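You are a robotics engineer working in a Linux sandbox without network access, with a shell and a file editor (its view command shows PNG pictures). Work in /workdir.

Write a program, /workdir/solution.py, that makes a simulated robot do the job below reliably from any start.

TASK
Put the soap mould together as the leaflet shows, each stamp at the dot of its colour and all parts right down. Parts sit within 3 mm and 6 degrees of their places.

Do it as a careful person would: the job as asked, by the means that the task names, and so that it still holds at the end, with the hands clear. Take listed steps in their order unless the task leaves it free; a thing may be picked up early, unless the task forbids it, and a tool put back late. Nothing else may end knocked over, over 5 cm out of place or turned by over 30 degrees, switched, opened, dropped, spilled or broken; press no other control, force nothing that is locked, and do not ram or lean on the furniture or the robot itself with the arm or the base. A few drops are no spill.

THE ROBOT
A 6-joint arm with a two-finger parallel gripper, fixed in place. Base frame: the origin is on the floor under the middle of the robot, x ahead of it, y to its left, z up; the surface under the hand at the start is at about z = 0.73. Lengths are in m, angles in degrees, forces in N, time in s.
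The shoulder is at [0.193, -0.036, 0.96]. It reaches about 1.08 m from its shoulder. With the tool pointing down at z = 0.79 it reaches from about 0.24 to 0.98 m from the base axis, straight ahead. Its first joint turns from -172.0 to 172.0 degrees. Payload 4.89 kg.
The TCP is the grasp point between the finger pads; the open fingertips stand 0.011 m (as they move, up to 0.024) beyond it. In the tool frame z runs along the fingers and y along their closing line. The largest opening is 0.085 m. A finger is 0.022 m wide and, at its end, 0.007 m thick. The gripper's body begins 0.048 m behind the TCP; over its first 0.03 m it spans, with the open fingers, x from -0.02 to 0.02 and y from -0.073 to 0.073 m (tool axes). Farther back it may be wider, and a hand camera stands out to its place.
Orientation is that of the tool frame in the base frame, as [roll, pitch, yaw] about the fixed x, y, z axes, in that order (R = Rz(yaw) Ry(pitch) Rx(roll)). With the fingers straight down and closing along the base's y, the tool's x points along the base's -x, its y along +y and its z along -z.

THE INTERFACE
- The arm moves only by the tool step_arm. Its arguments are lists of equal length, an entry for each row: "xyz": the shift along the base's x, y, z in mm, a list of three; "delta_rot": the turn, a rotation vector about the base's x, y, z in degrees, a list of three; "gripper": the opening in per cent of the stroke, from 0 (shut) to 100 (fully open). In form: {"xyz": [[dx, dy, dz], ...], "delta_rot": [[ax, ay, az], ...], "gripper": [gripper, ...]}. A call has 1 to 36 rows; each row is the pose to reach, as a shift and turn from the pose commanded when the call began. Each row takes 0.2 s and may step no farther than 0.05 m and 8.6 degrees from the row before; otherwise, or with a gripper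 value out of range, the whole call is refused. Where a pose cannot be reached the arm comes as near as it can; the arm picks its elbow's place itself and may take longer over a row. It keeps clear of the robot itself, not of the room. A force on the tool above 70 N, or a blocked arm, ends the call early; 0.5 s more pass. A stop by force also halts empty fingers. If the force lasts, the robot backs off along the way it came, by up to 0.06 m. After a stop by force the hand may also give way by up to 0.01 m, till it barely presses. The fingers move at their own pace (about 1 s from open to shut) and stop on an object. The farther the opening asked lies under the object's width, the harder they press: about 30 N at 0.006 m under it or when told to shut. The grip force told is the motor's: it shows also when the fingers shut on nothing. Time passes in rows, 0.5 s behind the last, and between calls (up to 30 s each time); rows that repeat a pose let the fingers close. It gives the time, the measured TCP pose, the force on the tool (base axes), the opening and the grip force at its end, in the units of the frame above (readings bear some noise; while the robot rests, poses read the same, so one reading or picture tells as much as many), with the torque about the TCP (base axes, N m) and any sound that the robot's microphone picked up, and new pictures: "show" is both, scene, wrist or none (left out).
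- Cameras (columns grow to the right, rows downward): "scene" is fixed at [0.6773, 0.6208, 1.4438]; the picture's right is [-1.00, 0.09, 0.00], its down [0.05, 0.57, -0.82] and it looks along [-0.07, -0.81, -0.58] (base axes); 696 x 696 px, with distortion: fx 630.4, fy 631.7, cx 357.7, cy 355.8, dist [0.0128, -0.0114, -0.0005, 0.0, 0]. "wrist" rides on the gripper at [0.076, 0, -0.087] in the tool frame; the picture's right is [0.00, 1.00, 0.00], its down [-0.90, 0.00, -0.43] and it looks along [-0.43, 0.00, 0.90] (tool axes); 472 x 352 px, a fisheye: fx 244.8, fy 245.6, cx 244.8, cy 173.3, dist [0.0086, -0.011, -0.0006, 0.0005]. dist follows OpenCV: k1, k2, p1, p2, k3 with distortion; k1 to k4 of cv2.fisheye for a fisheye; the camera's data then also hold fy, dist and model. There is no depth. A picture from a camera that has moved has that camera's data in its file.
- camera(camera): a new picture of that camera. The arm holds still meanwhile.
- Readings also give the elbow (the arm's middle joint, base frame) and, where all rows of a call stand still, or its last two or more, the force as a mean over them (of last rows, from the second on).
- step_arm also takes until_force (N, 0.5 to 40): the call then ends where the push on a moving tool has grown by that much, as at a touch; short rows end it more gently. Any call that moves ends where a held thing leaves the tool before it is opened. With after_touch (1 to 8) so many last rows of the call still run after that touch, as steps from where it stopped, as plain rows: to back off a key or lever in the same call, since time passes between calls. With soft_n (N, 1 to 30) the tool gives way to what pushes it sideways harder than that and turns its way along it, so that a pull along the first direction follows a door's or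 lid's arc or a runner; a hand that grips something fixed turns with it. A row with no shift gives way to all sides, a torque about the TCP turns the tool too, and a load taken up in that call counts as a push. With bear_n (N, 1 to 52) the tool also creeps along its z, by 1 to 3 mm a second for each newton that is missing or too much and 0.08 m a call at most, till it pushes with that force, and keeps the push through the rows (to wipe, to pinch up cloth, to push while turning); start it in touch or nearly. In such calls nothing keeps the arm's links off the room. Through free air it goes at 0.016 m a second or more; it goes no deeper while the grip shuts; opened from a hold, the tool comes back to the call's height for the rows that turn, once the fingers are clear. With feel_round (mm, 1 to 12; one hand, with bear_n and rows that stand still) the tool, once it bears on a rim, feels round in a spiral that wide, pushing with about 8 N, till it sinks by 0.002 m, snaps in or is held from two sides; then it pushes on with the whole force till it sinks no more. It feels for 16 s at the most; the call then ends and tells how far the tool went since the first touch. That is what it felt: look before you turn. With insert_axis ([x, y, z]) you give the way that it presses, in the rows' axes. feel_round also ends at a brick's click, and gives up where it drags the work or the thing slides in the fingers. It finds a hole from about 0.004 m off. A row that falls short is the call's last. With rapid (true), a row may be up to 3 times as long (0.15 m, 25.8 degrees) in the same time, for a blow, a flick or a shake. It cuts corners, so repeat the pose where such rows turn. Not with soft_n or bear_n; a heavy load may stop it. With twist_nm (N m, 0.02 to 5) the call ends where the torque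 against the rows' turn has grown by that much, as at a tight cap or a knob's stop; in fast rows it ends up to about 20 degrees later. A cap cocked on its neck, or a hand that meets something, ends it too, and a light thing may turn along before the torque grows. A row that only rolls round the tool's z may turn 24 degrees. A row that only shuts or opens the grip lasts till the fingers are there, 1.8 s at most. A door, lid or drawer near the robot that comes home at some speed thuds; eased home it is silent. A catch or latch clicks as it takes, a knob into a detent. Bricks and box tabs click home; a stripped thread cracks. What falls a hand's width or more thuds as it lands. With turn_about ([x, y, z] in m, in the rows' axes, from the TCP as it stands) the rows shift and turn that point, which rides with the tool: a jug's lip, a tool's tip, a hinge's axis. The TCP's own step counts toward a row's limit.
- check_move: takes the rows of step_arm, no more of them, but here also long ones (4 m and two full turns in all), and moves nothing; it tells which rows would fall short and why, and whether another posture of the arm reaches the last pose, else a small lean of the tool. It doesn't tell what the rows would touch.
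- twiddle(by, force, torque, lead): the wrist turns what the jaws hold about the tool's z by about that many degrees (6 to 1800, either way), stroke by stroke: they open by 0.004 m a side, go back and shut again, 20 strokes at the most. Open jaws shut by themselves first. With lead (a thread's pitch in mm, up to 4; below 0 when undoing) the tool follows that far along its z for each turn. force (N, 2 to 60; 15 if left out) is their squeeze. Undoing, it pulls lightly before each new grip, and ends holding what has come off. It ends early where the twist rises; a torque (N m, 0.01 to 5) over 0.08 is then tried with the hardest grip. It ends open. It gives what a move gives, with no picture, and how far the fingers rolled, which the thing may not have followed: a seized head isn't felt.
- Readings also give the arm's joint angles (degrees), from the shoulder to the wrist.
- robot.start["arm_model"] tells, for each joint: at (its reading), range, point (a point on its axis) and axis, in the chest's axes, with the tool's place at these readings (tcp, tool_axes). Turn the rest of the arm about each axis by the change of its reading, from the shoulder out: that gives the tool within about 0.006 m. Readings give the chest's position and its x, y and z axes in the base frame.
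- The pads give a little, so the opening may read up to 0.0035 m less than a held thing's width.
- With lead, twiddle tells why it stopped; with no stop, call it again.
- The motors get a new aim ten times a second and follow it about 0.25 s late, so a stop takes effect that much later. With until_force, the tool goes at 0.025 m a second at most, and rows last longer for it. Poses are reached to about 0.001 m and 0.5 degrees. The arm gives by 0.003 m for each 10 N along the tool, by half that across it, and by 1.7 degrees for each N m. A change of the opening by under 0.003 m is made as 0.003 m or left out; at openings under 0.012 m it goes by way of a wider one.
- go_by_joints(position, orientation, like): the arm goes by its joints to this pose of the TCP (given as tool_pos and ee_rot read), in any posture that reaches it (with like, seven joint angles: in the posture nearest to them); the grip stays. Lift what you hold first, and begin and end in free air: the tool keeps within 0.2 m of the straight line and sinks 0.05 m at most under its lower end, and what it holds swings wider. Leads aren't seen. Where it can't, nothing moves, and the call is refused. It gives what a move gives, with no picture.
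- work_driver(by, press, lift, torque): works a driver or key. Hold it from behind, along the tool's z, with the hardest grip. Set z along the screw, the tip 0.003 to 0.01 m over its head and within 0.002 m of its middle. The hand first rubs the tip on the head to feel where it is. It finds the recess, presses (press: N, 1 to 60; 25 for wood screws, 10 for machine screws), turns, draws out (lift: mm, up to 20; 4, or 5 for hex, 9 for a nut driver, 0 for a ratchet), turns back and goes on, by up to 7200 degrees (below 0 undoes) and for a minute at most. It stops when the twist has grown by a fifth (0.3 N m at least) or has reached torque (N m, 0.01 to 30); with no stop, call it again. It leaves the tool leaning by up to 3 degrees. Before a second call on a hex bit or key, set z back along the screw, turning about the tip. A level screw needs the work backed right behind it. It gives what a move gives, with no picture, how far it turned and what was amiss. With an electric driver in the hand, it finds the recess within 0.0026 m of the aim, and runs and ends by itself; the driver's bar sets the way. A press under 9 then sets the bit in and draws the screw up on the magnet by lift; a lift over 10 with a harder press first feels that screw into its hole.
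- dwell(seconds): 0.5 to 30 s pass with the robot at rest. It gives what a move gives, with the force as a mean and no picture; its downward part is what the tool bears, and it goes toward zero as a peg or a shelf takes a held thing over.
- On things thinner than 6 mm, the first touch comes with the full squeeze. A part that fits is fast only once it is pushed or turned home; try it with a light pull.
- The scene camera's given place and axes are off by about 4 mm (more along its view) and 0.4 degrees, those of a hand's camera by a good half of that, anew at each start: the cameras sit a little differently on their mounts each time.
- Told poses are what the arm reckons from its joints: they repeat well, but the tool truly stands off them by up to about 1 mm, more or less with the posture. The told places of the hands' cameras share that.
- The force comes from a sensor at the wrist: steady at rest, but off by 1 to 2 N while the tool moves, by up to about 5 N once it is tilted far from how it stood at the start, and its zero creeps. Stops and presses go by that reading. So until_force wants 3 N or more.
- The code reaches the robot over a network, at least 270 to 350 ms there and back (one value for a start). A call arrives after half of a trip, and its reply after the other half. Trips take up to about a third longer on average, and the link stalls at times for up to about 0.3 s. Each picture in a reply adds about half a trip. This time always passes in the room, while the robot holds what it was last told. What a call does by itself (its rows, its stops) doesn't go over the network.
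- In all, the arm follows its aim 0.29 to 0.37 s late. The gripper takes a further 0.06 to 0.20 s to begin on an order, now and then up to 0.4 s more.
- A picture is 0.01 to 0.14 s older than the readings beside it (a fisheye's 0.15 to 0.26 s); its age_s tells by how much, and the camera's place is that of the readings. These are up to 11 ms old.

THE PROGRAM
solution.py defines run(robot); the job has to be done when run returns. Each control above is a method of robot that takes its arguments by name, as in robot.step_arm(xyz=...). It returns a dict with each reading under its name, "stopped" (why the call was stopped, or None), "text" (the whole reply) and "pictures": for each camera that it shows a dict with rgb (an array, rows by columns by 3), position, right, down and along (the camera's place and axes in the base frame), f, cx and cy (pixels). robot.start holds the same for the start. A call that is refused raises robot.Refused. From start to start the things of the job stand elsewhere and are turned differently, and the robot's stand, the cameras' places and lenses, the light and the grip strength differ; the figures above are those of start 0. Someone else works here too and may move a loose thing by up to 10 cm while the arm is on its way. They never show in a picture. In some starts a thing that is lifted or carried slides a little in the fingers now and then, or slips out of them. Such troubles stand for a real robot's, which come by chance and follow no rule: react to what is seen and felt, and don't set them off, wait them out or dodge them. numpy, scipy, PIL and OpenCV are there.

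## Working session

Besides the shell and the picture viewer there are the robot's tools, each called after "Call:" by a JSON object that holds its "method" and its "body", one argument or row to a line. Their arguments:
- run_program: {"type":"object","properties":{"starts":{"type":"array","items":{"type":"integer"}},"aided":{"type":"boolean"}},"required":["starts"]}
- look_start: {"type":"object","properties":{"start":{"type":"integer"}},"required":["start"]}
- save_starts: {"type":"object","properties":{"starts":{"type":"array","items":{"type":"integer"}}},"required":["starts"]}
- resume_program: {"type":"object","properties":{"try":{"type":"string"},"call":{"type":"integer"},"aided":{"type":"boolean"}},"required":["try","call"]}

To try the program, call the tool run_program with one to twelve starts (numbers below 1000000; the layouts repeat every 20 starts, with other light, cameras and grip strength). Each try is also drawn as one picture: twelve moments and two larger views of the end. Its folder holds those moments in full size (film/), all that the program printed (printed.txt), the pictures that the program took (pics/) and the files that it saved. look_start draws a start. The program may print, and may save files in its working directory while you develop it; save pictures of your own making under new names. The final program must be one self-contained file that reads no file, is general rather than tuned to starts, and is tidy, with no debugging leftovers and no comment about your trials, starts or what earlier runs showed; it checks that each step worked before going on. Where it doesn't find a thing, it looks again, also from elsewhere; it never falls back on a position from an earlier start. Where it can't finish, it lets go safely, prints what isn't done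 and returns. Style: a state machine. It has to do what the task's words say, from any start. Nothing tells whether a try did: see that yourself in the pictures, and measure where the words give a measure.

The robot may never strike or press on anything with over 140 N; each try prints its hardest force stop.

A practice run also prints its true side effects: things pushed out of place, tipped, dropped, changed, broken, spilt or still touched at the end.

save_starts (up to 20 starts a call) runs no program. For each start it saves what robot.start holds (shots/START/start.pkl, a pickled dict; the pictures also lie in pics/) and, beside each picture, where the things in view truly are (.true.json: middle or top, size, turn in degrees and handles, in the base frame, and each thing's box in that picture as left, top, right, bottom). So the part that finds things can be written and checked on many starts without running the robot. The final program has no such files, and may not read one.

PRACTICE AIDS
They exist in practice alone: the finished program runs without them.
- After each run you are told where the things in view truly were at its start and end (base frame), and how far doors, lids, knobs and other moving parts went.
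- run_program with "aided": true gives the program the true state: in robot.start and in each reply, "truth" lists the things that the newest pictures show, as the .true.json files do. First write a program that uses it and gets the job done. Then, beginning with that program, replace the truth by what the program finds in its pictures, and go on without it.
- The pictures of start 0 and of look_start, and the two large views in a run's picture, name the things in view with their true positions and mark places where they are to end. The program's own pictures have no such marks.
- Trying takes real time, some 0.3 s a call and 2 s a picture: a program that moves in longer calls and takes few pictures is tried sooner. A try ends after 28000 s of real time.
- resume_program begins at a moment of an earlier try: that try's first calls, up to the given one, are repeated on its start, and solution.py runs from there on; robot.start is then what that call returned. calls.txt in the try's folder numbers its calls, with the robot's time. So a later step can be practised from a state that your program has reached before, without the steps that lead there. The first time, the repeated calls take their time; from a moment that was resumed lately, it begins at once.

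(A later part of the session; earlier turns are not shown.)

```bash
cd /workdir && wc -l src/*.py && ls dev runs | head -80
```

```text
   96 src/a_geometry.py
  166 src/b_shapes.py
  286 src/c_sight.py
  194 src/d_arm.py
   99 src/e_kit.py
  235 src/f_find.py
  312 src/g_plan.py
  435 src/h_job.py
 1823 total
dev:
a.png
b.png
base.py
build.py
colours.pkl
colours.py
data.py
ed.py
fake.py
geo.py
hook.py
layouts.pkl
lib.py
logs.py
m0.png
m1.png
m2.png
m3.png
m4.png
meas.py
mklay.py
mont.py
mounts.pkl
shape0.py
st.sh
t1.py
t2.py
t_find.py
t_plan.py
truths.txt

runs:
002_start2
003_start2
004_start0
005_start12
005_start13
005_start15
005_start17
005_start18
005_start3
005_start6
005_start9
006_start0
007_start0
008_start0
008_start1
009_start0
010_start0
011_start0
011_start2
```

```bash
cd /workdir && cat src/h_job.py
```

```text
# ---------------------------------------------------------------- the job

GUARD = 6.0                 # N: a push that ends a careful move
PRESS = 14.0                # N: the push that brings a part home
SEATED = (1.8, 3.5)         # mm, degrees: what counts as sitting in its seat
MOST_SETBACKS, MOST_IN_A_ROW = 45, 14
BED_COLOURS = ("bed", "wood", *STAMP_COLOURS)
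RIGHT_THERE = (1, 1, 1, 1.5, 1.5, 1.5)
IN_A_RACK = (1, 1, 0.1, 0.5, 0.5, 1)
ABOUT_THERE = (3, 3, 3, 5, 5, 5)


class Setback(Exception):
    """A step did not work out."""


class Job:
    """The state machine. Each state is a method that does one step, checks it and returns the next state."""

    def __init__(self, robot):
        self.robot, self.arm, self.camera = robot, Arm(robot), Camera()
        self.sample = View(robot.start["pictures"]["wrist"], self.arm.tool, 85, self.camera)
        self.eye = inverse(self.arm.tool) @ self.sample.pose
        self.random = np.random.default_rng(0)
        self.bed = self.table = self.frame = None
        self.boards, self.loose, self.seats = [], [], []
        self.part = self.move = None        # the part in work and its planned transfer
        self.views = []                     # the latest views of it
        self.held = self.trace = None       # the part in the hand, in the tool frame, and its edges as last seen
        self.setbacks = self.in_a_row = self.misses = 0

    def run(self):
        state = self.find_bed
        while state:
            try:
                state = state()
            except (Setback, self.robot.Refused) as trouble:
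                print(f"{state.__name__}: {trouble}")
                self.setbacks, self.in_a_row = self.setbacks + 1, self.in_a_row + 1
                hopeful = self.setbacks < MOST_SETBACKS and self.in_a_row < MOST_IN_A_ROW
                state = self.recover if hopeful else self.give_up

    # ------------------------------------------------ what is known

    @property
    def mould(self):
        return [self.bed] + [seat.part for seat in self.seats if seat.part] if self.bed else []

    @property
    def others(self):
        """Everything on the table but the part in work."""
        return [thing for thing in self.mould + self.boards + self.loose if thing is not self.part]

    @property
    def hand(self):
        return Hand(self.arm.opening, self.held)

    @property
    def load(self):
        """The held part where it is now."""
        return self.held.at(self.arm.tool @ self.held.pose)

    def space(self, *more):
        return Space(self.arm.model, self.table, self.others + list(more))

    def open_seats(self, part=None):
        """The empty seats of the leaflet's current step that the part fits."""
        empty = [seat for seat in self.seats if not seat.part]
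        return [seat for seat in empty if seat.step == empty[0].step
                and (part is None or part.is_a(seat.shape, seat.colour))]

    def planner(self):
        return Planner(self.space(), self.bed, self.open_seats(self.part), 0.7 * self.in_a_row, self.random)

    def tool_for(self, place, height=0.0):
        """The tool pose that holds the part so high over a place."""
        return moved(place, UP * height) @ inverse(self.held.pose)

    def height_over(self, place):
        return (self.load.centre - self.held.at(place).centre)[2]

    # ------------------------------------------------ moving

    def expect(self, arrived, trouble):
        """Raises a setback if the held part is gone or a move ended early."""
        self.check_grip()
        if not arrived:
            raise Setback(f"{trouble} ({self.arm.stopped or 'out of reach'})")

    def check_grip(self):
        if self.held and self.arm.opening < (self.move.width + self.arm.jaws) / 2:
            self.held = None
            raise Setback(f"the {self.part.name} slipped out of the fingers")

    def rise(self, floor=OVERHEAD):
        """Lifts the hand till all of it and its load are above the floor."""
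        tool = self.arm.tool
        lift = floor - self.hand.least(lowest, tool[None])[0]
        if lift > 1:
            self.expect(self.arm.go(self.space().raised(tool, tool[2, 3] + lift), step=25), "stopped while rising")

    def travel(self, goal):
        """Goes to the goal over everything, and feels its way down where it ends among things."""
        lying = [self.part] if self.part and not self.held else []
        path = self.space(*lying).route(self.arm.tool, goal, self.hand)
        if path is None:
            raise Setback("no free way")
        high = np.flatnonzero(self.hand.least(lowest, path) > OVERHEAD - 14)
        split = high[-1] + 1 if len(high) else 0
        self.expect(self.arm.follow(path[:split]), "stopped on the way")
        self.expect(self.arm.run(path[split:], until_force=GUARD), "touched something on the way down")

    def open_hand(self):
        if self.arm.jaws < 85 and not self.held:
            self.rise()
            self.arm.set_jaws(85)

    def let_go(self, play):
        self.part.pose, self.held = self.load.pose, None
        self.arm.set_jaws(self.move.width + play)
        self.expect(self.arm.go(self.arm.tool @ shift(z=-APPROACH), step=12), "stopped while drawing back")

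    # ------------------------------------------------ looking

    def look(self):
        picture = self.robot.camera(camera="wrist")["pictures"]["wrist"]
        return View(picture, self.arm.tool, self.arm.opening, self.camera)

    def outlooks(self, space, points, aims, distance):
        self.open_hand()
        outlooks = Outlooks(space, self.hand, self.sample, self.eye, points, aims, distance, self.random)
        if not len(outlooks.tools):
            raise Setback("no place to look from")
        return outlooks

    def look_from(self, tool):
        self.travel(tool)
        view = self.look()
        if self.held:
            view.leave_out(self.load)
        return view

    def look_at(self, thing, distance=185, spins=(None, None)):
        """Views of a thing from different sides."""
        skin = apply(thing.pose, thing.shape.skin)
        points = self.random.choice(skin[skin[:, 2] >= np.median(skin[:, 2])], 24)
        space = Space(self.arm.model, self.table, [other for other in self.others if other is not thing])
        outlooks = self.outlooks(space, points, [points.mean(0)], distance)
        return [self.look_from(outlooks.pick(self.arm.tool, spin)) for spin in spins]

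    def look_round(self, count):
        """Views that together cover the table."""
        points = apply(self.frame, grid(box(1300, (-300, 260), 20), 45))
        if self.table:
            points = points[self.table.read(self.table.inside, points) > 0]
        outlooks = self.outlooks(self.space(), points, apply(self.frame, grid(box(1200, (-250, 150), 0), 100)), 330)
        tools = [outlooks.pick(self.arm.tool, 0) for _ in range(count)]
        tools.sort(key=lambda tool: apply(inverse(self.frame), tool[:3, 3])[0])
        if gap_between(tools[0], self.arm.tool)[0] > gap_between(tools[-1], self.arm.tool)[0]:
            tools.reverse()
        return [self.look_from(tool) for tool in tools]

    def follow_bed(self, views, others, slack=LEVEL):
        """Refines the place of the bed with all that sits on it; says whether the views bear it out."""
        if not views:
            return False
        group = [thing.at(thing.pose) for thing in self.mould]
        align(group, views, others, (8, *NEAR), slack)
        shares, counts = np.array([edge_share(thing, views, [*others, *(t for t in group if t is not thing)])
                                   for thing in group]).T
        if DEBUG: print('   bed', round(shares @ counts / max(counts.sum(), 1), 2), round(counts.sum()), (to_twist(inverse(self.bed.pose) @ group[0].pose) * [1, 1, 1, 57, 57, 57])[[0, 1, 5]])
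        if shares @ counts < max(0.42 * counts.sum(), 40):
            return False
        for thing, refined in zip(self.mould, group):
            thing.pose = refined.pose
        return True

    def refind_bed(self, views):
        """Looks for a bed that has been moved, with all that sits on it."""
        place = flat_places(BED, BED_COLOURS, views, Plan(self.bed.pose, 720, 600, 4))[0][1]
        place = min((place @ half for half in HALF_TURNS), key=lambda p: gap_between(p, self.bed.pose)[1])
        motion = place @ inverse(self.bed.pose)
        for thing in self.mould:
            thing.pose = motion @ thing.pose
        return self.follow_bed(views_of(self.bed, views), [])

    def follow_part(self):
        """Makes sure with a new view that the part in work lies where it did, and refines its pose."""
        self.views.append(self.look())
        if confirmed(self.part, self.views[-1:], self.others, RIGHT_THERE) is None:
            raise Setback(f"the {self.part.name} is not where it was")
        align([self.part], self.views, self.others, (3, 2, 1.5), RIGHT_THERE)

    def follow_hold(self):
        """Takes a view and finds out from it whether the held part has slid in the fingers, and how far."""
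        view, tool = self.look(), self.arm.tool
        pads = tool @ shift(z=tip_reach(self.move.width) - 6)
        still = Thing(self.trace, self.held.colour, self.load.pose)
        align([still], [view], (), (3, 2, 1.5), (0.03, 0.4, 0.03, 0.5, 0.03, 0.5), pads)
        best, worth = still, edge_share(still, [view], ())[0] + 0.15
        if DEBUG: print('   held', round(worth - .15, 2), round(edge_share(still, [view], ())[1]), (to_twist(inverse(pads) @ still.pose @ inverse(self.load.pose) @ pads) * [1, 1, 1, 57, 57, 57])[[1, 3, 5]])
        for drop, pitch in itertools.product((0, 6), (0, -10, 10)) if worth < 0.75 else ():
            slid = still.at(moved(pads, -UP * drop) @ turn("y", pitch) @ inverse(pads) @ self.load.pose)
            align([slid], [view], (), FAR_TO_NEAR, (5, 0.3, 5, 0.5, 8, 0.5), pads)
            if (share := edge_share(slid, [view], ())[0]) > worth:
                best, worth = slid, share
        if DEBUG and best is not still: print('   SLID', round(worth, 2), to_twist(inverse(pads) @ best.pose @ inverse(self.load.pose) @ pads) * [1, 1, 1, 57, 57, 57])
        self.held.pose = inverse(tool) @ best.pose
        return view

    def check_seats(self, views):
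        """Takes the parts off the list that the views show not to sit in their seats."""
        for seat in self.seats:
            if not seat.part:
                continue
            others, near = [thing for thing in self.mould if thing is not seat.part], views_of(seat.part, views)
            seen = confirmed(seat.part, near, others, RIGHT_THERE)
            shares = [view.colour_share(seat.part, others) for view in near]
            missing = sum(n for _, n in shares) > 60 and sum(n * (share - 0.4) for share, n in shares) < 0
            if DEBUG and (not seen or np.any(np.array(seat.misfit(seen, self.bed)) > (1.2, 2))): print('   seat', seat.name, seen and np.array(seat.misfit(seen, self.bed)), round(sum(s * n for s, n in shares) / max(1, sum(n for s, n in shares)), 2))
            if missing or seen and np.any(np.array(seat.misfit(seen, self.bed)) > (2.6, 5)):
                print(f"the {seat.name} does not sit right")
                seat.part = None

    # ------------------------------------------------ states

    def find_bed(self):
        self.bed = None
        for bearing in np.roll((-45, 0, -85, 45, 90), -self.in_a_row):
            around = turn("z", bearing)
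            view = self.look_from(around @ shift(520, 0, 1080) @ turn("y", -22) @ DOWN)
            score, place = flat_places(BED, BED_COLOURS, [view], Plan(around @ shift(700, 0, TABLE_Z), 900, 1200, 6))[0]
            if DEBUG: print('   bed', round(score, 2))
            if score > 0.55:
                self.bed = Thing(BED, "bed", place)
                return self.calibrate
        raise Setback("the mould bed is not in sight")

    def calibrate(self):
        """Learns the camera's colour cast and its place on its mount from the bed, and reads the dots."""
        bed = self.bed
        self.frame = max((bed.pose @ half for half in HALF_TURNS), key=lambda p: p[:2, 1] @ p[:2, 3])
        views = self.look_at(bed, 230, spins=(-100, 0, 100))
        beside = apply(self.frame, np.vstack([grid(box(280, y, 0), 6) for y in ((-170, -85), (85, 120))]))
        self.camera.balance(np.median(np.vstack([view.colours(beside) for view in views]), 0))
        self.camera.mount = np.eye(4)
        bed.pose = flat_places(BED, BED_COLOURS, views, Plan(self.frame, 600, 420, 3))[0][1]
        align([bed], views, (), (12, 8, 6, 5, 4, 3, 3, 2, 2, 1.5, 1.5), LEVEL, calibrate=True)
        bed.pose = max((bed.pose @ half for half in HALF_TURNS), key=lambda p: read_dots(bed.at(p), views))
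        align([bed], views, (), (2, 1.5, 1.5), LEVEL, calibrate=True)
        likeness, dots = read_dots(bed, views)
        if DEBUG: print('   cal', np.array([credit(bed, [view], ()) for view in views]), round(likeness, 2), to_twist(self.camera.mount)[:3], self.camera.grey)
        if min(credit(bed, [view], ()) for view in views) < 0.4 or likeness < 0.8:
            raise Setback("the bed is not seen clearly")
        self.seats = leaflet(dots)
        return self.survey

    def survey(self):
        """Finds the bed, the boards and all loose parts anew."""
        self.part = self.part if self.held else None
        views = self.look_round(12 if self.table is None else 10)
        self.table = self.table or Table(self.frame, views)
        if not self.follow_bed(views_of(self.bed, views), []) and not self.refind_bed(views):
            raise Setback("the bed is not seen clearly")
        earlier = self.others
        self.check_seats(views)
        self.boards, self.loose = find_boards(views, self.table, self.mould), [self.part] if self.held else []
        guesses = [(Thing(shape, colour, board.pose @ place), IN_A_RACK) for shape, colour, place in RACK_PLACES
                   for board in self.boards if board.shape is STAMP_BOARD]
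        guesses += [(thing, ABOUT_THERE) for thing in earlier]
        search = Search(views, self.table, self.random)
        for shape, colour, count in KIT:
            expected = [guess for guess in guesses if guess[0].is_a(shape, colour)]
            while sum(thing.is_a(shape, colour) for thing in self.mould + self.loose) < count:
                if expected:
                    thing, slack = expected.pop(0)
                    found = confirmed(thing, views, self.others, slack)
                elif not (found := search.find(shape, colour, self.others)):
                    break
                self.loose += [found] if found else []
        if DEBUG: print('   found', len(self.boards), len(self.mould) - 1 + len(self.loose))
        return self.carry if self.held else self.choose

    def choose(self):
        """Takes up the part of the leaflet's current step that is easiest, or else one that lies on the mould."""
        if not self.open_seats():
            return self.final_check
        wanted = [part for part in self.loose if self.open_seats(part)]
        if not wanted:
            raise Setback(f"no {self.open_seats()[0].name} is in sight")
        costs = []
        for part in wanted:
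            self.part = part
            move = self.planner().plan(part)
            on_mould = np.all(abs(apply(inverse(self.bed.pose), part.centre)[:2]) < BED.size[:2] / 2)
            costs.append(move.cost - 100 * on_mould if move else np.inf)
        if DEBUG: print('   costs', np.array(costs))
        self.part = wanted[np.argmin(costs)]
        return self.inspect

    def inspect(self):
        """Measures the part from near by and plans its transfer."""
        part = self.part
        self.views = self.look_at(part)
        align([part], self.views, self.others, (8, 6, *NEAR), (3, 3, 3, 4, 4, 4))
        if part.shape is STAMP:
            part.pose = best_twin(part, self.views, self.others).pose
        worth = credit(part, self.views, self.others)
        if DEBUG: print('   inspect', round(worth, 2), part.centre.round(1), part.pose[2, :3])
        if worth < 0.3:
            raise Setback(f"the {part.name} is not where it was")
        self.move = self.planner().plan(part)
        if not self.move:
            raise Setback(f"no way to take the {part.name}")
        if DEBUG: print('   plan', round(self.move.cost, 1), 'seat' if self.move.seat else 'table', 'lean', np.degrees(np.arccos(-(np.array([part.pose, self.move.target]) @ self.move.grasp)[:, 2, 2].clip(-1, 1))).round())
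        return self.pick

    def pick(self):
        part, move, arm = self.part, self.move, self.arm
        self.rise()
        arm.set_jaws(move.opening)
        self.travel(part.pose @ move.grasp @ shift(z=-APPROACH))
        self.follow_part()
        grasp = part.pose @ move.grasp
        lined_up = grasp @ shift(z=5 - APPROACH)
        arm.run([*straight(arm.tool, lined_up, 10), *straight(lined_up, grasp, 5)], until_force=GUARD)
        self.expect(gap_between(arm.tool, grasp)[0] < 2.5, "the fingers did not get there")
        self.follow_part()
        self.trace = traced(part, self.views[-1], self.others)
        missed = to_twist(inverse(arm.tool) @ part.pose @ move.grasp)
        arm.set_jaws(move.width - 8)
        if DEBUG: print('   grip', move.width, round(arm.opening, 1), missed * [1, 1, 1, 57, 57, 57])
        if abs(arm.opening - move.width + 0.5) > 2.5:
            arm.set_jaws(move.opening)
            raise Setback(f"the fingers did not close on the {part.name}")
        self.held, self.misses = part.at(from_twist(missed * (1, 0, 1, 0, 1, 0)) @ inverse(move.grasp)), 0
        return self.lift

    def lift(self):
        racked = self.part.shape in (PIN, DIVIDER) and self.part.pose[2, 2] > 0.9
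        way = self.part.pose[:3, 2] * 35 if racked else UP * 18
        self.expect(self.arm.go(moved(self.arm.tool, way), step=5, until_force=20), "the part does not come up")
        self.rise()
        return self.carry

    def carry(self):
        """Checks how the part sits in the fingers and brings it over the place where it goes."""
        view = self.follow_hold()
        self.trace = traced(self.load, view, ())
        move, planner = self.move, self.planner()
        grasps = [Grasps(inverse(self.held.pose)[None], np.zeros(1), move.width, move.opening)]
        if self.in_a_row or planner.puts(self.part, grasps, move.target[None], 6, 20)[0] is None:
            move = planner.plan(self.part, grasps, least_stops=int(self.misses >= 3))
            if not move:
                raise Setback("no place to put the part down")
            self.move = move
        if not move.seat:
            return self.set_down
        self.travel(self.tool_for(move.target, KINDS[self.part.shape].entry + 30))
        return self.insert

    def set_down(self):
        """Stands the part on the table, to be taken anew."""
        target = self.move.target
        self.travel(self.tool_for(target, 20))
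        self.follow_hold()
        self.expect(self.arm.go(self.tool_for(target, 10), step=5, until_force=GUARD), "the place is not free")
        self.arm.go(self.tool_for(target, -3), step=1.5, until_force=4)
        if DEBUG: print('   down', round(self.height_over(target), 2))
        self.expect(self.height_over(target) < 5, "the place is not free")
        self.let_go(16)
        return self.inspect

    def insert(self):
        """Lines the part up with its seat by sight and pushes it home."""
        seat, entry, arm = self.move.seat, KINDS[self.part.shape].entry, self.arm
        for height in (entry + 7, entry + 4):
            if not self.follow_bed([self.follow_hold()], [self.load], (5, 5, 0.001, 0.001, 0.001, 3)):
                raise Setback("the bed is not where it was")
            target = seat.nearest(self.load, self.bed)
            self.expect(arm.go(self.tool_for(target, height), step=5, until_force=GUARD), "the way down is not free")
        arm.go(self.tool_for(target, -2.5), step=3, until_force=PRESS)
        self.check_grip()
        if DEBUG: print('   in', to_twist(inverse(target) @ self.load.pose) * [1, 1, 1, 57, 57, 57])
        if self.height_over(target) > 1:
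            arm.feel_in(3 + min(self.misses, 3), PRESS)
            self.check_grip()
            if DEBUG: print('   FELT', to_twist(inverse(target) @ self.load.pose) * [1, 1, 1, 57, 57, 57])
        if self.height_over(target) > 3.2:
            self.misses += 1
            raise Setback(f"the {seat.name} stopped {self.height_over(target):.0f} mm short of its seat")
        self.let_go(6)
        return self.verify

    def verify(self):
        part, seat = self.part, self.move.seat
        views = [self.look(), *self.look_at(part, spins=(None,))]
        self.follow_bed(views, [part], (2, 2, 0.001, 0.001, 0.001, 1))
        seen = confirmed(part, views, self.others, RIGHT_THERE)
        if DEBUG: print('   verify', seen and np.array(seat.misfit(seen, self.bed)), round(credit(seen or part, views, self.others), 2))
        if not seen or np.any(np.array(seat.misfit(seen, self.bed)) > SEATED):
            raise Setback(f"the {seat.name} does not sit right")
        part.pose = seat.nearest(part, self.bed)
        self.loose.remove(part)
        seat.part, self.part, self.in_a_row = part, None, 0
        return self.choose

    def final_check(self):
        self.part = None
        views = self.look_at(self.bed, 250, spins=(None,) * 4)
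        if not self.follow_bed(views, []):
            raise Setback("the bed is not where it was")
        self.check_seats(views)
        if self.open_seats():
            raise Setback("the mould is not complete")
        self.rise(OVERHEAD + 80)
        print("The mould is put together.")
        return None

    def recover(self):
        """Gets the hand clear after a setback and takes up the work again."""
        self.rise()
        if self.held and self.in_a_row == 1:
            return self.carry
        return self.survey if self.seats else self.find_bed

    def give_up(self):
        print("Not done:", ", ".join(seat.name for seat in self.seats if not seat.part) or "the whole mould")
        return None


def run(robot):
    Job(robot).run()
```

```bash
cd /workdir && cat src/a_geometry.py src/b_shapes.py src/e_kit.py
```

```text
"""Puts the soap mould together as its leaflet shows.

The hand camera is calibrated on the mould bed. Every thing is found by its colour and then
placed exactly by fitting the edges of its shape. A state machine takes the parts in the
leaflet's order, turns over or fetches those that cannot be taken as they lie, lines each one up
with its seat by sight, lowers it under a force guard and checks it before going on.

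Lengths are in mm. A pose is a 4 x 4 matrix.
"""
import copy
import functools
import itertools
from dataclasses import dataclass

import cv2
import numpy as np
from scipy import ndimage
from scipy.spatial import cKDTree
from scipy.spatial.transform import Rotation

UP = np.array([0.0, 0.0, 1.0])
inverse = np.linalg.inv


# ---------------------------------------------------------------- poses

def pose(position=(0, 0, 0), rotation=np.eye(3)):
    matrix = np.eye(4)
    matrix[:3, :3] = rotation
    matrix[:3, 3] = position
    return matrix


def shift(x=0.0, y=0.0, z=0.0):
    return pose((x, y, z))


def turn(axis, degrees):
    """A turn about the x, y or z axis."""
    return pose(rotation=Rotation.from_euler(axis, degrees, degrees=True).as_matrix())


def apply(matrix, points):
    return np.asarray(points) @ matrix[:3, :3].T + matrix[:3, 3]


def from_twist(twist):
    """The pose of a shift and a rotation vector."""
    return pose(twist[:3], cv2.Rodrigues(np.array(twist[3:], float))[0])


def to_twist(matrix):
    return np.r_[matrix[:3, 3], Rotation.from_matrix(matrix[:3, :3]).as_rotvec()]


def gap_between(first, second):
    """The distance and the angle in degrees from one pose to another."""
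    cosine = (np.sum(first[:3, :3] * second[:3, :3]) - 1) / 2
    return (np.linalg.norm(first[:3, 3] - second[:3, 3]),
            np.degrees(np.arccos(np.clip(cosine, -1, 1))))


def heading(matrix):
    return np.degrees(np.arctan2(matrix[1, 0], matrix[0, 0]))


def unit(vectors):
    return vectors / (np.linalg.norm(vectors, axis=-1, keepdims=True) + 1e-12)


def moved(matrix, offset):
    """The pose, or poses, shifted along the base axes."""
    shifted = matrix.copy()
    shifted[..., :3, 3] += offset
    return shifted


def box(x, y, z):
    """Low and high corner of a box; a single number stands for a width about zero."""
    return np.array([(-s / 2, s / 2) if np.isscalar(s) else sorted(s) for s in (x, y, z)], float).T


def corners(bounds):
    """The corners of a box or of several."""
    ends = np.array(list(itertools.product((0, 1), repeat=3)))
    return bounds[..., ends, [0, 1, 2]].reshape(-1, 3)


def transposed(matrices):
    return matrices.swapaxes(-1, -2)


def apply_each(poses, points):
    return points @ transposed(poses[:, :3, :3]) + poses[:, None, :3, 3]




# ---------------------------------------------------------------- shapes

def grid(bounds, spacing):
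    """Evenly spread points in a box, half a step in from its sides."""
    counts = np.maximum(np.round((bounds[1] - bounds[0]) / spacing), 1).astype(int)
    shares = np.stack(np.meshgrid(*[(np.arange(n) + 0.5) / n for n in counts], indexing="ij"), -1)
    return bounds[0] + shares.reshape(-1, 3) * (bounds[1] - bounds[0])


def screened(points, eye, boxes):
    """Which points have one of the boxes between them and the eye."""
    ray = eye - points
    ray[abs(ray) < 1e-9] = 1e-9
    low, high = ((boxes[None, :, end] - points[:, None]) / ray[:, None] for end in (0, 1))
    enter, leave = np.minimum(low, high).max(2), np.maximum(low, high).min(2)
    return ((leave > np.maximum(enter, 0)) & (enter < 1)).any(1)


def circle(x, y, z, radius, spacing):
    """Points on a level circle, and their outward directions."""
    angles = np.linspace(0, 2 * np.pi, max(12, int(2 * np.pi * radius / spacing)), endpoint=False)
    radial = np.c_[np.cos(angles), np.sin(angles), 0 * angles]
    return (x, y, z) + radius * radial, radial


class Shape:
    """A solid of boxes less cuts, with rings drawn on level faces. It stands on its origin."""

    def __init__(self, solids, cuts=(), rings=(), spacing=2.5):
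        self.solids, self.spacing = np.array(solids), spacing
        self.bounds = np.array([self.solids[:, 0].min(0), self.solids[:, 1].max(0)])
        self.centre, self.size = self.bounds.mean(0), self.bounds[1] - self.bounds[0]
        every = np.array(list(solids) + list(cuts))
        ticks = [np.unique(np.clip(every[:, :, a], *self.bounds[:, a])) for a in range(3)]
        middles = np.stack(np.meshgrid(*[(t[1:] + t[:-1]) / 2 for t in ticks], indexing="ij"), -1)
        inside = np.array([np.all((middles > b[0]) & (middles < b[1]), -1) for b in every])
        cells = inside[:len(solids)].any(0) & ~inside[len(solids):].any(0)
        self.boxes = self._merge(cells, ticks)
        lines = list(self._lines(cells, ticks, spacing))
        for x, y, z, radius, side in rings:
            points, radial = circle(x, y, z, radius, spacing)
            lines.append((points, np.cross(UP, radial), side * UP, side * UP))
        self.lines = self._table(lines)
        self.skin, self.halo = (self.surface(self.solids, grow, 2 * spacing) for grow in (0.05, 5))

    @staticmethod
    def _merge(cells, ticks):
        left, boxes = cells.copy(), []
        while left.any():
            low = np.argwhere(left)[0]
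            high = low + 1
            for axis in range(3):
                while high[axis] < left.shape[axis]:
                    high[axis] += 1
                    if not cells[tuple(map(slice, low, high))].all():
                        high[axis] -= 1
                        break
            left[tuple(map(slice, low, high))] = False
            boxes.append([[t[i] for t, i in zip(ticks, end)] for end in (low, high)])
        return np.array(boxes)

    @staticmethod
    def _lines(cells, ticks, spacing):
        """The convex edges: their points, direction and the normals of both faces."""
        axes = np.eye(3)
        for axis, a, b in ((0, 1, 2), (1, 2, 0), (2, 0, 1)):
            padded = np.pad(cells, 1).transpose(axis, a, b)
            for i, j in np.ndindex(len(ticks[a]), len(ticks[b])):
                around = padded[:, i:i + 2, j:j + 2]
                convex = around.sum((1, 2)) == 1
                for start, end in np.flatnonzero(np.diff(convex.astype(int))).reshape(-1, 2):
                    ends = np.zeros((2, 3))
                    ends[:, axis] = ticks[axis][[start, end]] + (1, -1)
                    ends[:, a], ends[:, b] = ticks[a][i], ticks[b][j]
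                    signs = 1 - 2 * np.argwhere(around[start + 1])[0]
                    if ends[1, axis] > ends[0, axis]:
                        yield grid(ends, spacing), axes[axis], signs[0] * axes[a], signs[1] * axes[b]

    @staticmethod
    def _table(lines):
        """Point, direction, first normal, second normal and line number of every edge sample."""
        return [np.concatenate(column) for column in zip(*(
            [*np.broadcast_arrays(*line), np.full(len(line[0]), number)]
            for number, line in enumerate(lines)))]

    @staticmethod
    def surface(solids, grow, spacing):
        """Points on the outside of boxes that have grown by so much."""
        grown, patches = solids + [[-grow], [grow]], []
        for solid, axis, end in itertools.product(grown, range(3), (0, 1)):
            face = solid.copy()
            face[:, axis] = solid[end, axis]
            if np.sort(face[1] - face[0])[1] > 3:
                patches.append(grid(face, spacing))
        points = np.vstack(patches)[:, None]
        return points[~np.all((points > grown[:, 0] + 0.01) & (points < grown[:, 1] - 0.01), 2).any(1), 0]

    def lines_from(self, eye):
        return self.lines

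    def edges(self, eye):
        """The edge samples that the eye sees: point, direction, outward, on the outline, line number."""
        points, along, first, second, numbers = self.lines_from(eye)
        facing = sum((np.sum(normal * (eye - points), 1) > 0) * 1 for normal in (first, second))
        outward = first + second
        seen = np.flatnonzero(facing > 0)
        seen = seen[~screened(points[seen] + 0.03 * outward[seen], eye, self.boxes)]
        return points[seen], along[seen], outward[seen], facing[seen] == 1, numbers[seen]


class Round(Shape):
    """Cylinders (radius, bottom, top) about the z axis; the first is bare metal, the rest is coloured."""

    def __init__(self, cylinders, spacing=1.5):
        super().__init__([box(2 * r, 2 * r, (low, high)) for r, low, high in cylinders], spacing=spacing)
        self.cylinders = cylinders
        self.boxes = self.boxes * (0.7, 0.7, 1)
        self.skin, self.halo = (self.surface(self.solids[1:] * (0.71, 0.71, 1), grow, 2 * spacing)
                                for grow in (0.05, 7))

    def lines_from(self, eye):
        toward = unit(eye * (1, 1, 0))
        side = np.cross(UP, toward)
        lines = []
        for radius, low, high in self.cylinders:
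            for sign in (1, -1):
                points = grid(box(0, 0, (low, high)), self.spacing) + sign * radius * side
                lines.append((points, UP, sign * side + toward, sign * side - toward))
            for height, normal in ((low, -UP), (high, UP)):
                points, radial = circle(0, 0, height, radius, self.spacing)
                lines.append((points, np.cross(UP, radial), radial, normal))
        return self._table(lines)


def with_lead(x, y, top, lead=1.5):
    """A block whose bottom edges are chamfered."""
    return [box(x, y, (2, top)), box(x - 2 * lead, y - 2 * lead, (0, 2))]


POCKETS = (-72, -24, 24, 72)
SLOTS = (0, -48, 48)
BED_TOP, GROOVE_FLOOR, GROOVE_Y, HOLE_X, END_X, DOT_Y = 22, 17, 36, 124, 100, -55

BED = Shape([box(300, 130, (0, BED_TOP))],
            [box((x - 15.5, x + 15.5), 41, (GROOVE_FLOOR, BED_TOP)) for x in POCKETS]
            + [box(277, (y - 8.5, y + 8.5), (GROOVE_FLOOR, BED_TOP)) for y in (-GROOVE_Y, GROOVE_Y)],
            [(x, DOT_Y, BED_TOP, 7, 1) for x in POCKETS]
            + [(x, y, GROOVE_FLOOR, 3.5, 1) for x in (-HOLE_X, HOLE_X) for y in (-GROOVE_Y, GROOVE_Y)],
            spacing=4)
STAMP = Shape([box(42, 54, (5, 13.5))] + with_lead(30, 40, 5), spacing=2)
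LONG_WALL = Shape(with_lead(276, 16, 45),
                  [box((x - 2.5, x + 2.5), (3, 8), (0, 45)) for x in SLOTS]
                  + [box((x - 6.5, x + 6.5), y, (0, 45))
                     for x in (-END_X, END_X) for y in ((3, 8), (-8, -5.5))],
                  [(x, 0, z, 3.5, side) for x in (-HOLE_X, HOLE_X) for z, side in ((0, -1), (45, 1))],
                  spacing=3)
SHORT_WALL = Shape(with_lead(12, 65, 40), spacing=2)
DIVIDER = Shape(with_lead(4, 65, 40, lead=1) + [box(4, 24, (40, 56))], spacing=2)
YOKE = Shape([box(12, 94, (22, 32)), box(12, (42, 47), (0, 22)), box(12, (-47, -42), (0, 22))], spacing=2)
PIN = Round([(2.8, 2, 53.5), (8.4, 53.5, 68.5), (5.8, 68.5, 71)])
STAMP_BOARD = Shape([box(230, 290, (0, 12)), box(170, (10, 90), (12, 26)), box(200, (118, 142), (12, 37))],
                    spacing=6)
WALL_BOARD = Shape([box(230, 290, (0, 12))]
                   + [box((75, 95), (y - 40, y + 40), (12, 24)) for y in (-70, 70)], spacing=6)


# ---------------------------------------------------------------- the kit

TABLE_Z = 730.0
STAND, FLIPPED, ON_X, ON_Y = np.eye(4), turn("x", 180), turn("y", 90), turn("x", 90)
ON_EITHER_X, ON_EITHER_Y = (ON_X, ON_X.T), (ON_Y, ON_Y.T)
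HALF_TURNS = (STAND, turn("z", 180))


def about(height, rotation):
    """A turn about a point on the z axis."""
    return shift(z=height) @ rotation @ shift(z=-height)


@dataclass
class Kind:
    name: str
    rests: tuple = (STAND,)        # the ways it may be found lying
    twins: tuple = ()              # turns that leave it looking nearly the same
    stands: tuple = ()             # the ways it may be set down on the table
    grips: tuple = ()              # blocks of it that the jaws may take, and across which axis
    symmetries: tuple = HALF_TURNS
    entry: float = 0.0             # how deep it goes into its seat
    weight: float = 0.2


KINDS = {
    BED: Kind("mould bed"),
    STAMP_BOARD: Kind("stamp board"),
    WALL_BOARD: Kind("wall board"),
    STAMP: Kind("stamp", (STAND, ON_X, ON_Y), [about(9.25, FLIPPED)],
                (STAND, *ON_EITHER_X, FLIPPED), [(STAMP.solids[0], 1), (STAMP.solids[0], 0)],
                entry=5),
    LONG_WALL: Kind("long wall", (STAND, ON_Y), [about(22.5, turn(axis, 180)) for axis in "xyz"],
                    (STAND, *ON_EITHER_X, *ON_EITHER_Y), [(LONG_WALL.bounds, 1), (LONG_WALL.bounds, 2)],
                    symmetries=(STAND,), entry=5, weight=1.5),
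    SHORT_WALL: Kind("short wall", (STAND, ON_X, ON_Y), [about(20, FLIPPED)],
                     (STAND, *ON_EITHER_Y, *ON_EITHER_X), [(SHORT_WALL.bounds, axis) for axis in range(3)],
                     entry=40),
    DIVIDER: Kind("divider", (STAND, ON_X, ON_Y, FLIPPED), (), ON_EITHER_X,
                  [(box(4, 24, (20, 56)), 0), (DIVIDER.solids[0], 0),
                   (DIVIDER.solids[0], 1), (DIVIDER.solids[2], 1)], entry=40),
    YOKE: Kind("yoke", (STAND, ON_X, ON_Y, FLIPPED), (), (STAND, *ON_EITHER_Y, *ON_EITHER_X),
               [(YOKE.solids[0], 0), (YOKE.solids[0], 2)], entry=22, weight=1.0),
    PIN: Kind("pin", (STAND, ON_Y), (), (ON_Y,), [(box(16.8, 10, (53.5, 69)), 0)],
              symmetries=[turn("z", angle) for angle in range(0, 360, 30)], entry=53.5),
}
STAMP_COLOURS = ("purple", "green", "yellow", "pink")
KIT = [(LONG_WALL, "wood", 2), *((STAMP, colour, 1) for colour in STAMP_COLOURS),
       (SHORT_WALL, "wood", 2), (YOKE, "yellow", 2), (PIN, "red", 4), (DIVIDER, "white", 3)]
RACK_PLACES = ([(DIVIDER, "white", shift(x, 50, 12)) for x in (-65, 0, 65)]
               + [(PIN, "red", shift(x, 130, 12)) for x in (-81, -27, 27, 81)])


def name_of(shape, colour):
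    return (colour + " " if shape is STAMP else "") + KINDS[shape].name


@dataclass(eq=False)
class Seat:
    """A part's place on the bed, and the step of the leaflet that fills it."""
    step: int
    shape: Shape
    colour: str
    place: np.ndarray
    part: Thing = None

    @property
    def name(self):
        return name_of(self.shape, self.colour)

    def poses(self, bed):
        return bed.pose @ self.place @ np.array(KINDS[self.shape].symmetries)

    def nearest(self, part, bed):
        """The pose in this seat that is turned least from the part's."""
        return min(self.poses(bed), key=lambda place: gap_between(part.pose, place)[1])

    def misfit(self, part, bed):
        """How far (mm, degrees) the part is from this seat."""
        place = self.nearest(part, bed)
        angle = np.degrees(np.arccos(min(part.pose[2, 2], 1))) if self.shape is PIN else gap_between(part.pose, place)[1]
        return np.linalg.norm(part.centre - part.at(place).centre), angle


def leaflet(dots):
    """The seats in the leaflet's order, given the colours of the dots along the bed."""
    wall_top = GROOVE_FLOOR + LONG_WALL.size[2]
    steps = [
        [(STAMP, colour, shift(x, 0, GROOVE_FLOOR)) for x, colour in zip(POCKETS, dots)],
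        [(LONG_WALL, "wood", turn("z", angle) @ shift(0, -GROOVE_Y, GROOVE_FLOOR)) for angle in (180, 0)],
        [(PIN, "red", shift(x, y, wall_top - KINDS[PIN].entry))
         for y in (GROOVE_Y, -GROOVE_Y) for x in (-HOLE_X, HOLE_X)],
        [(SHORT_WALL, "wood", shift(x, 0, BED_TOP)) for x in (-END_X, END_X)],
        [(DIVIDER, "white", shift(x, 0, BED_TOP)) for x in SLOTS],
        [(YOKE, "yellow", shift(x, 0, wall_top - KINDS[YOKE].entry)) for x in (-END_X, END_X)],
    ]
    return [Seat(number, *seat) for number, step in enumerate(steps) for seat in step]
```

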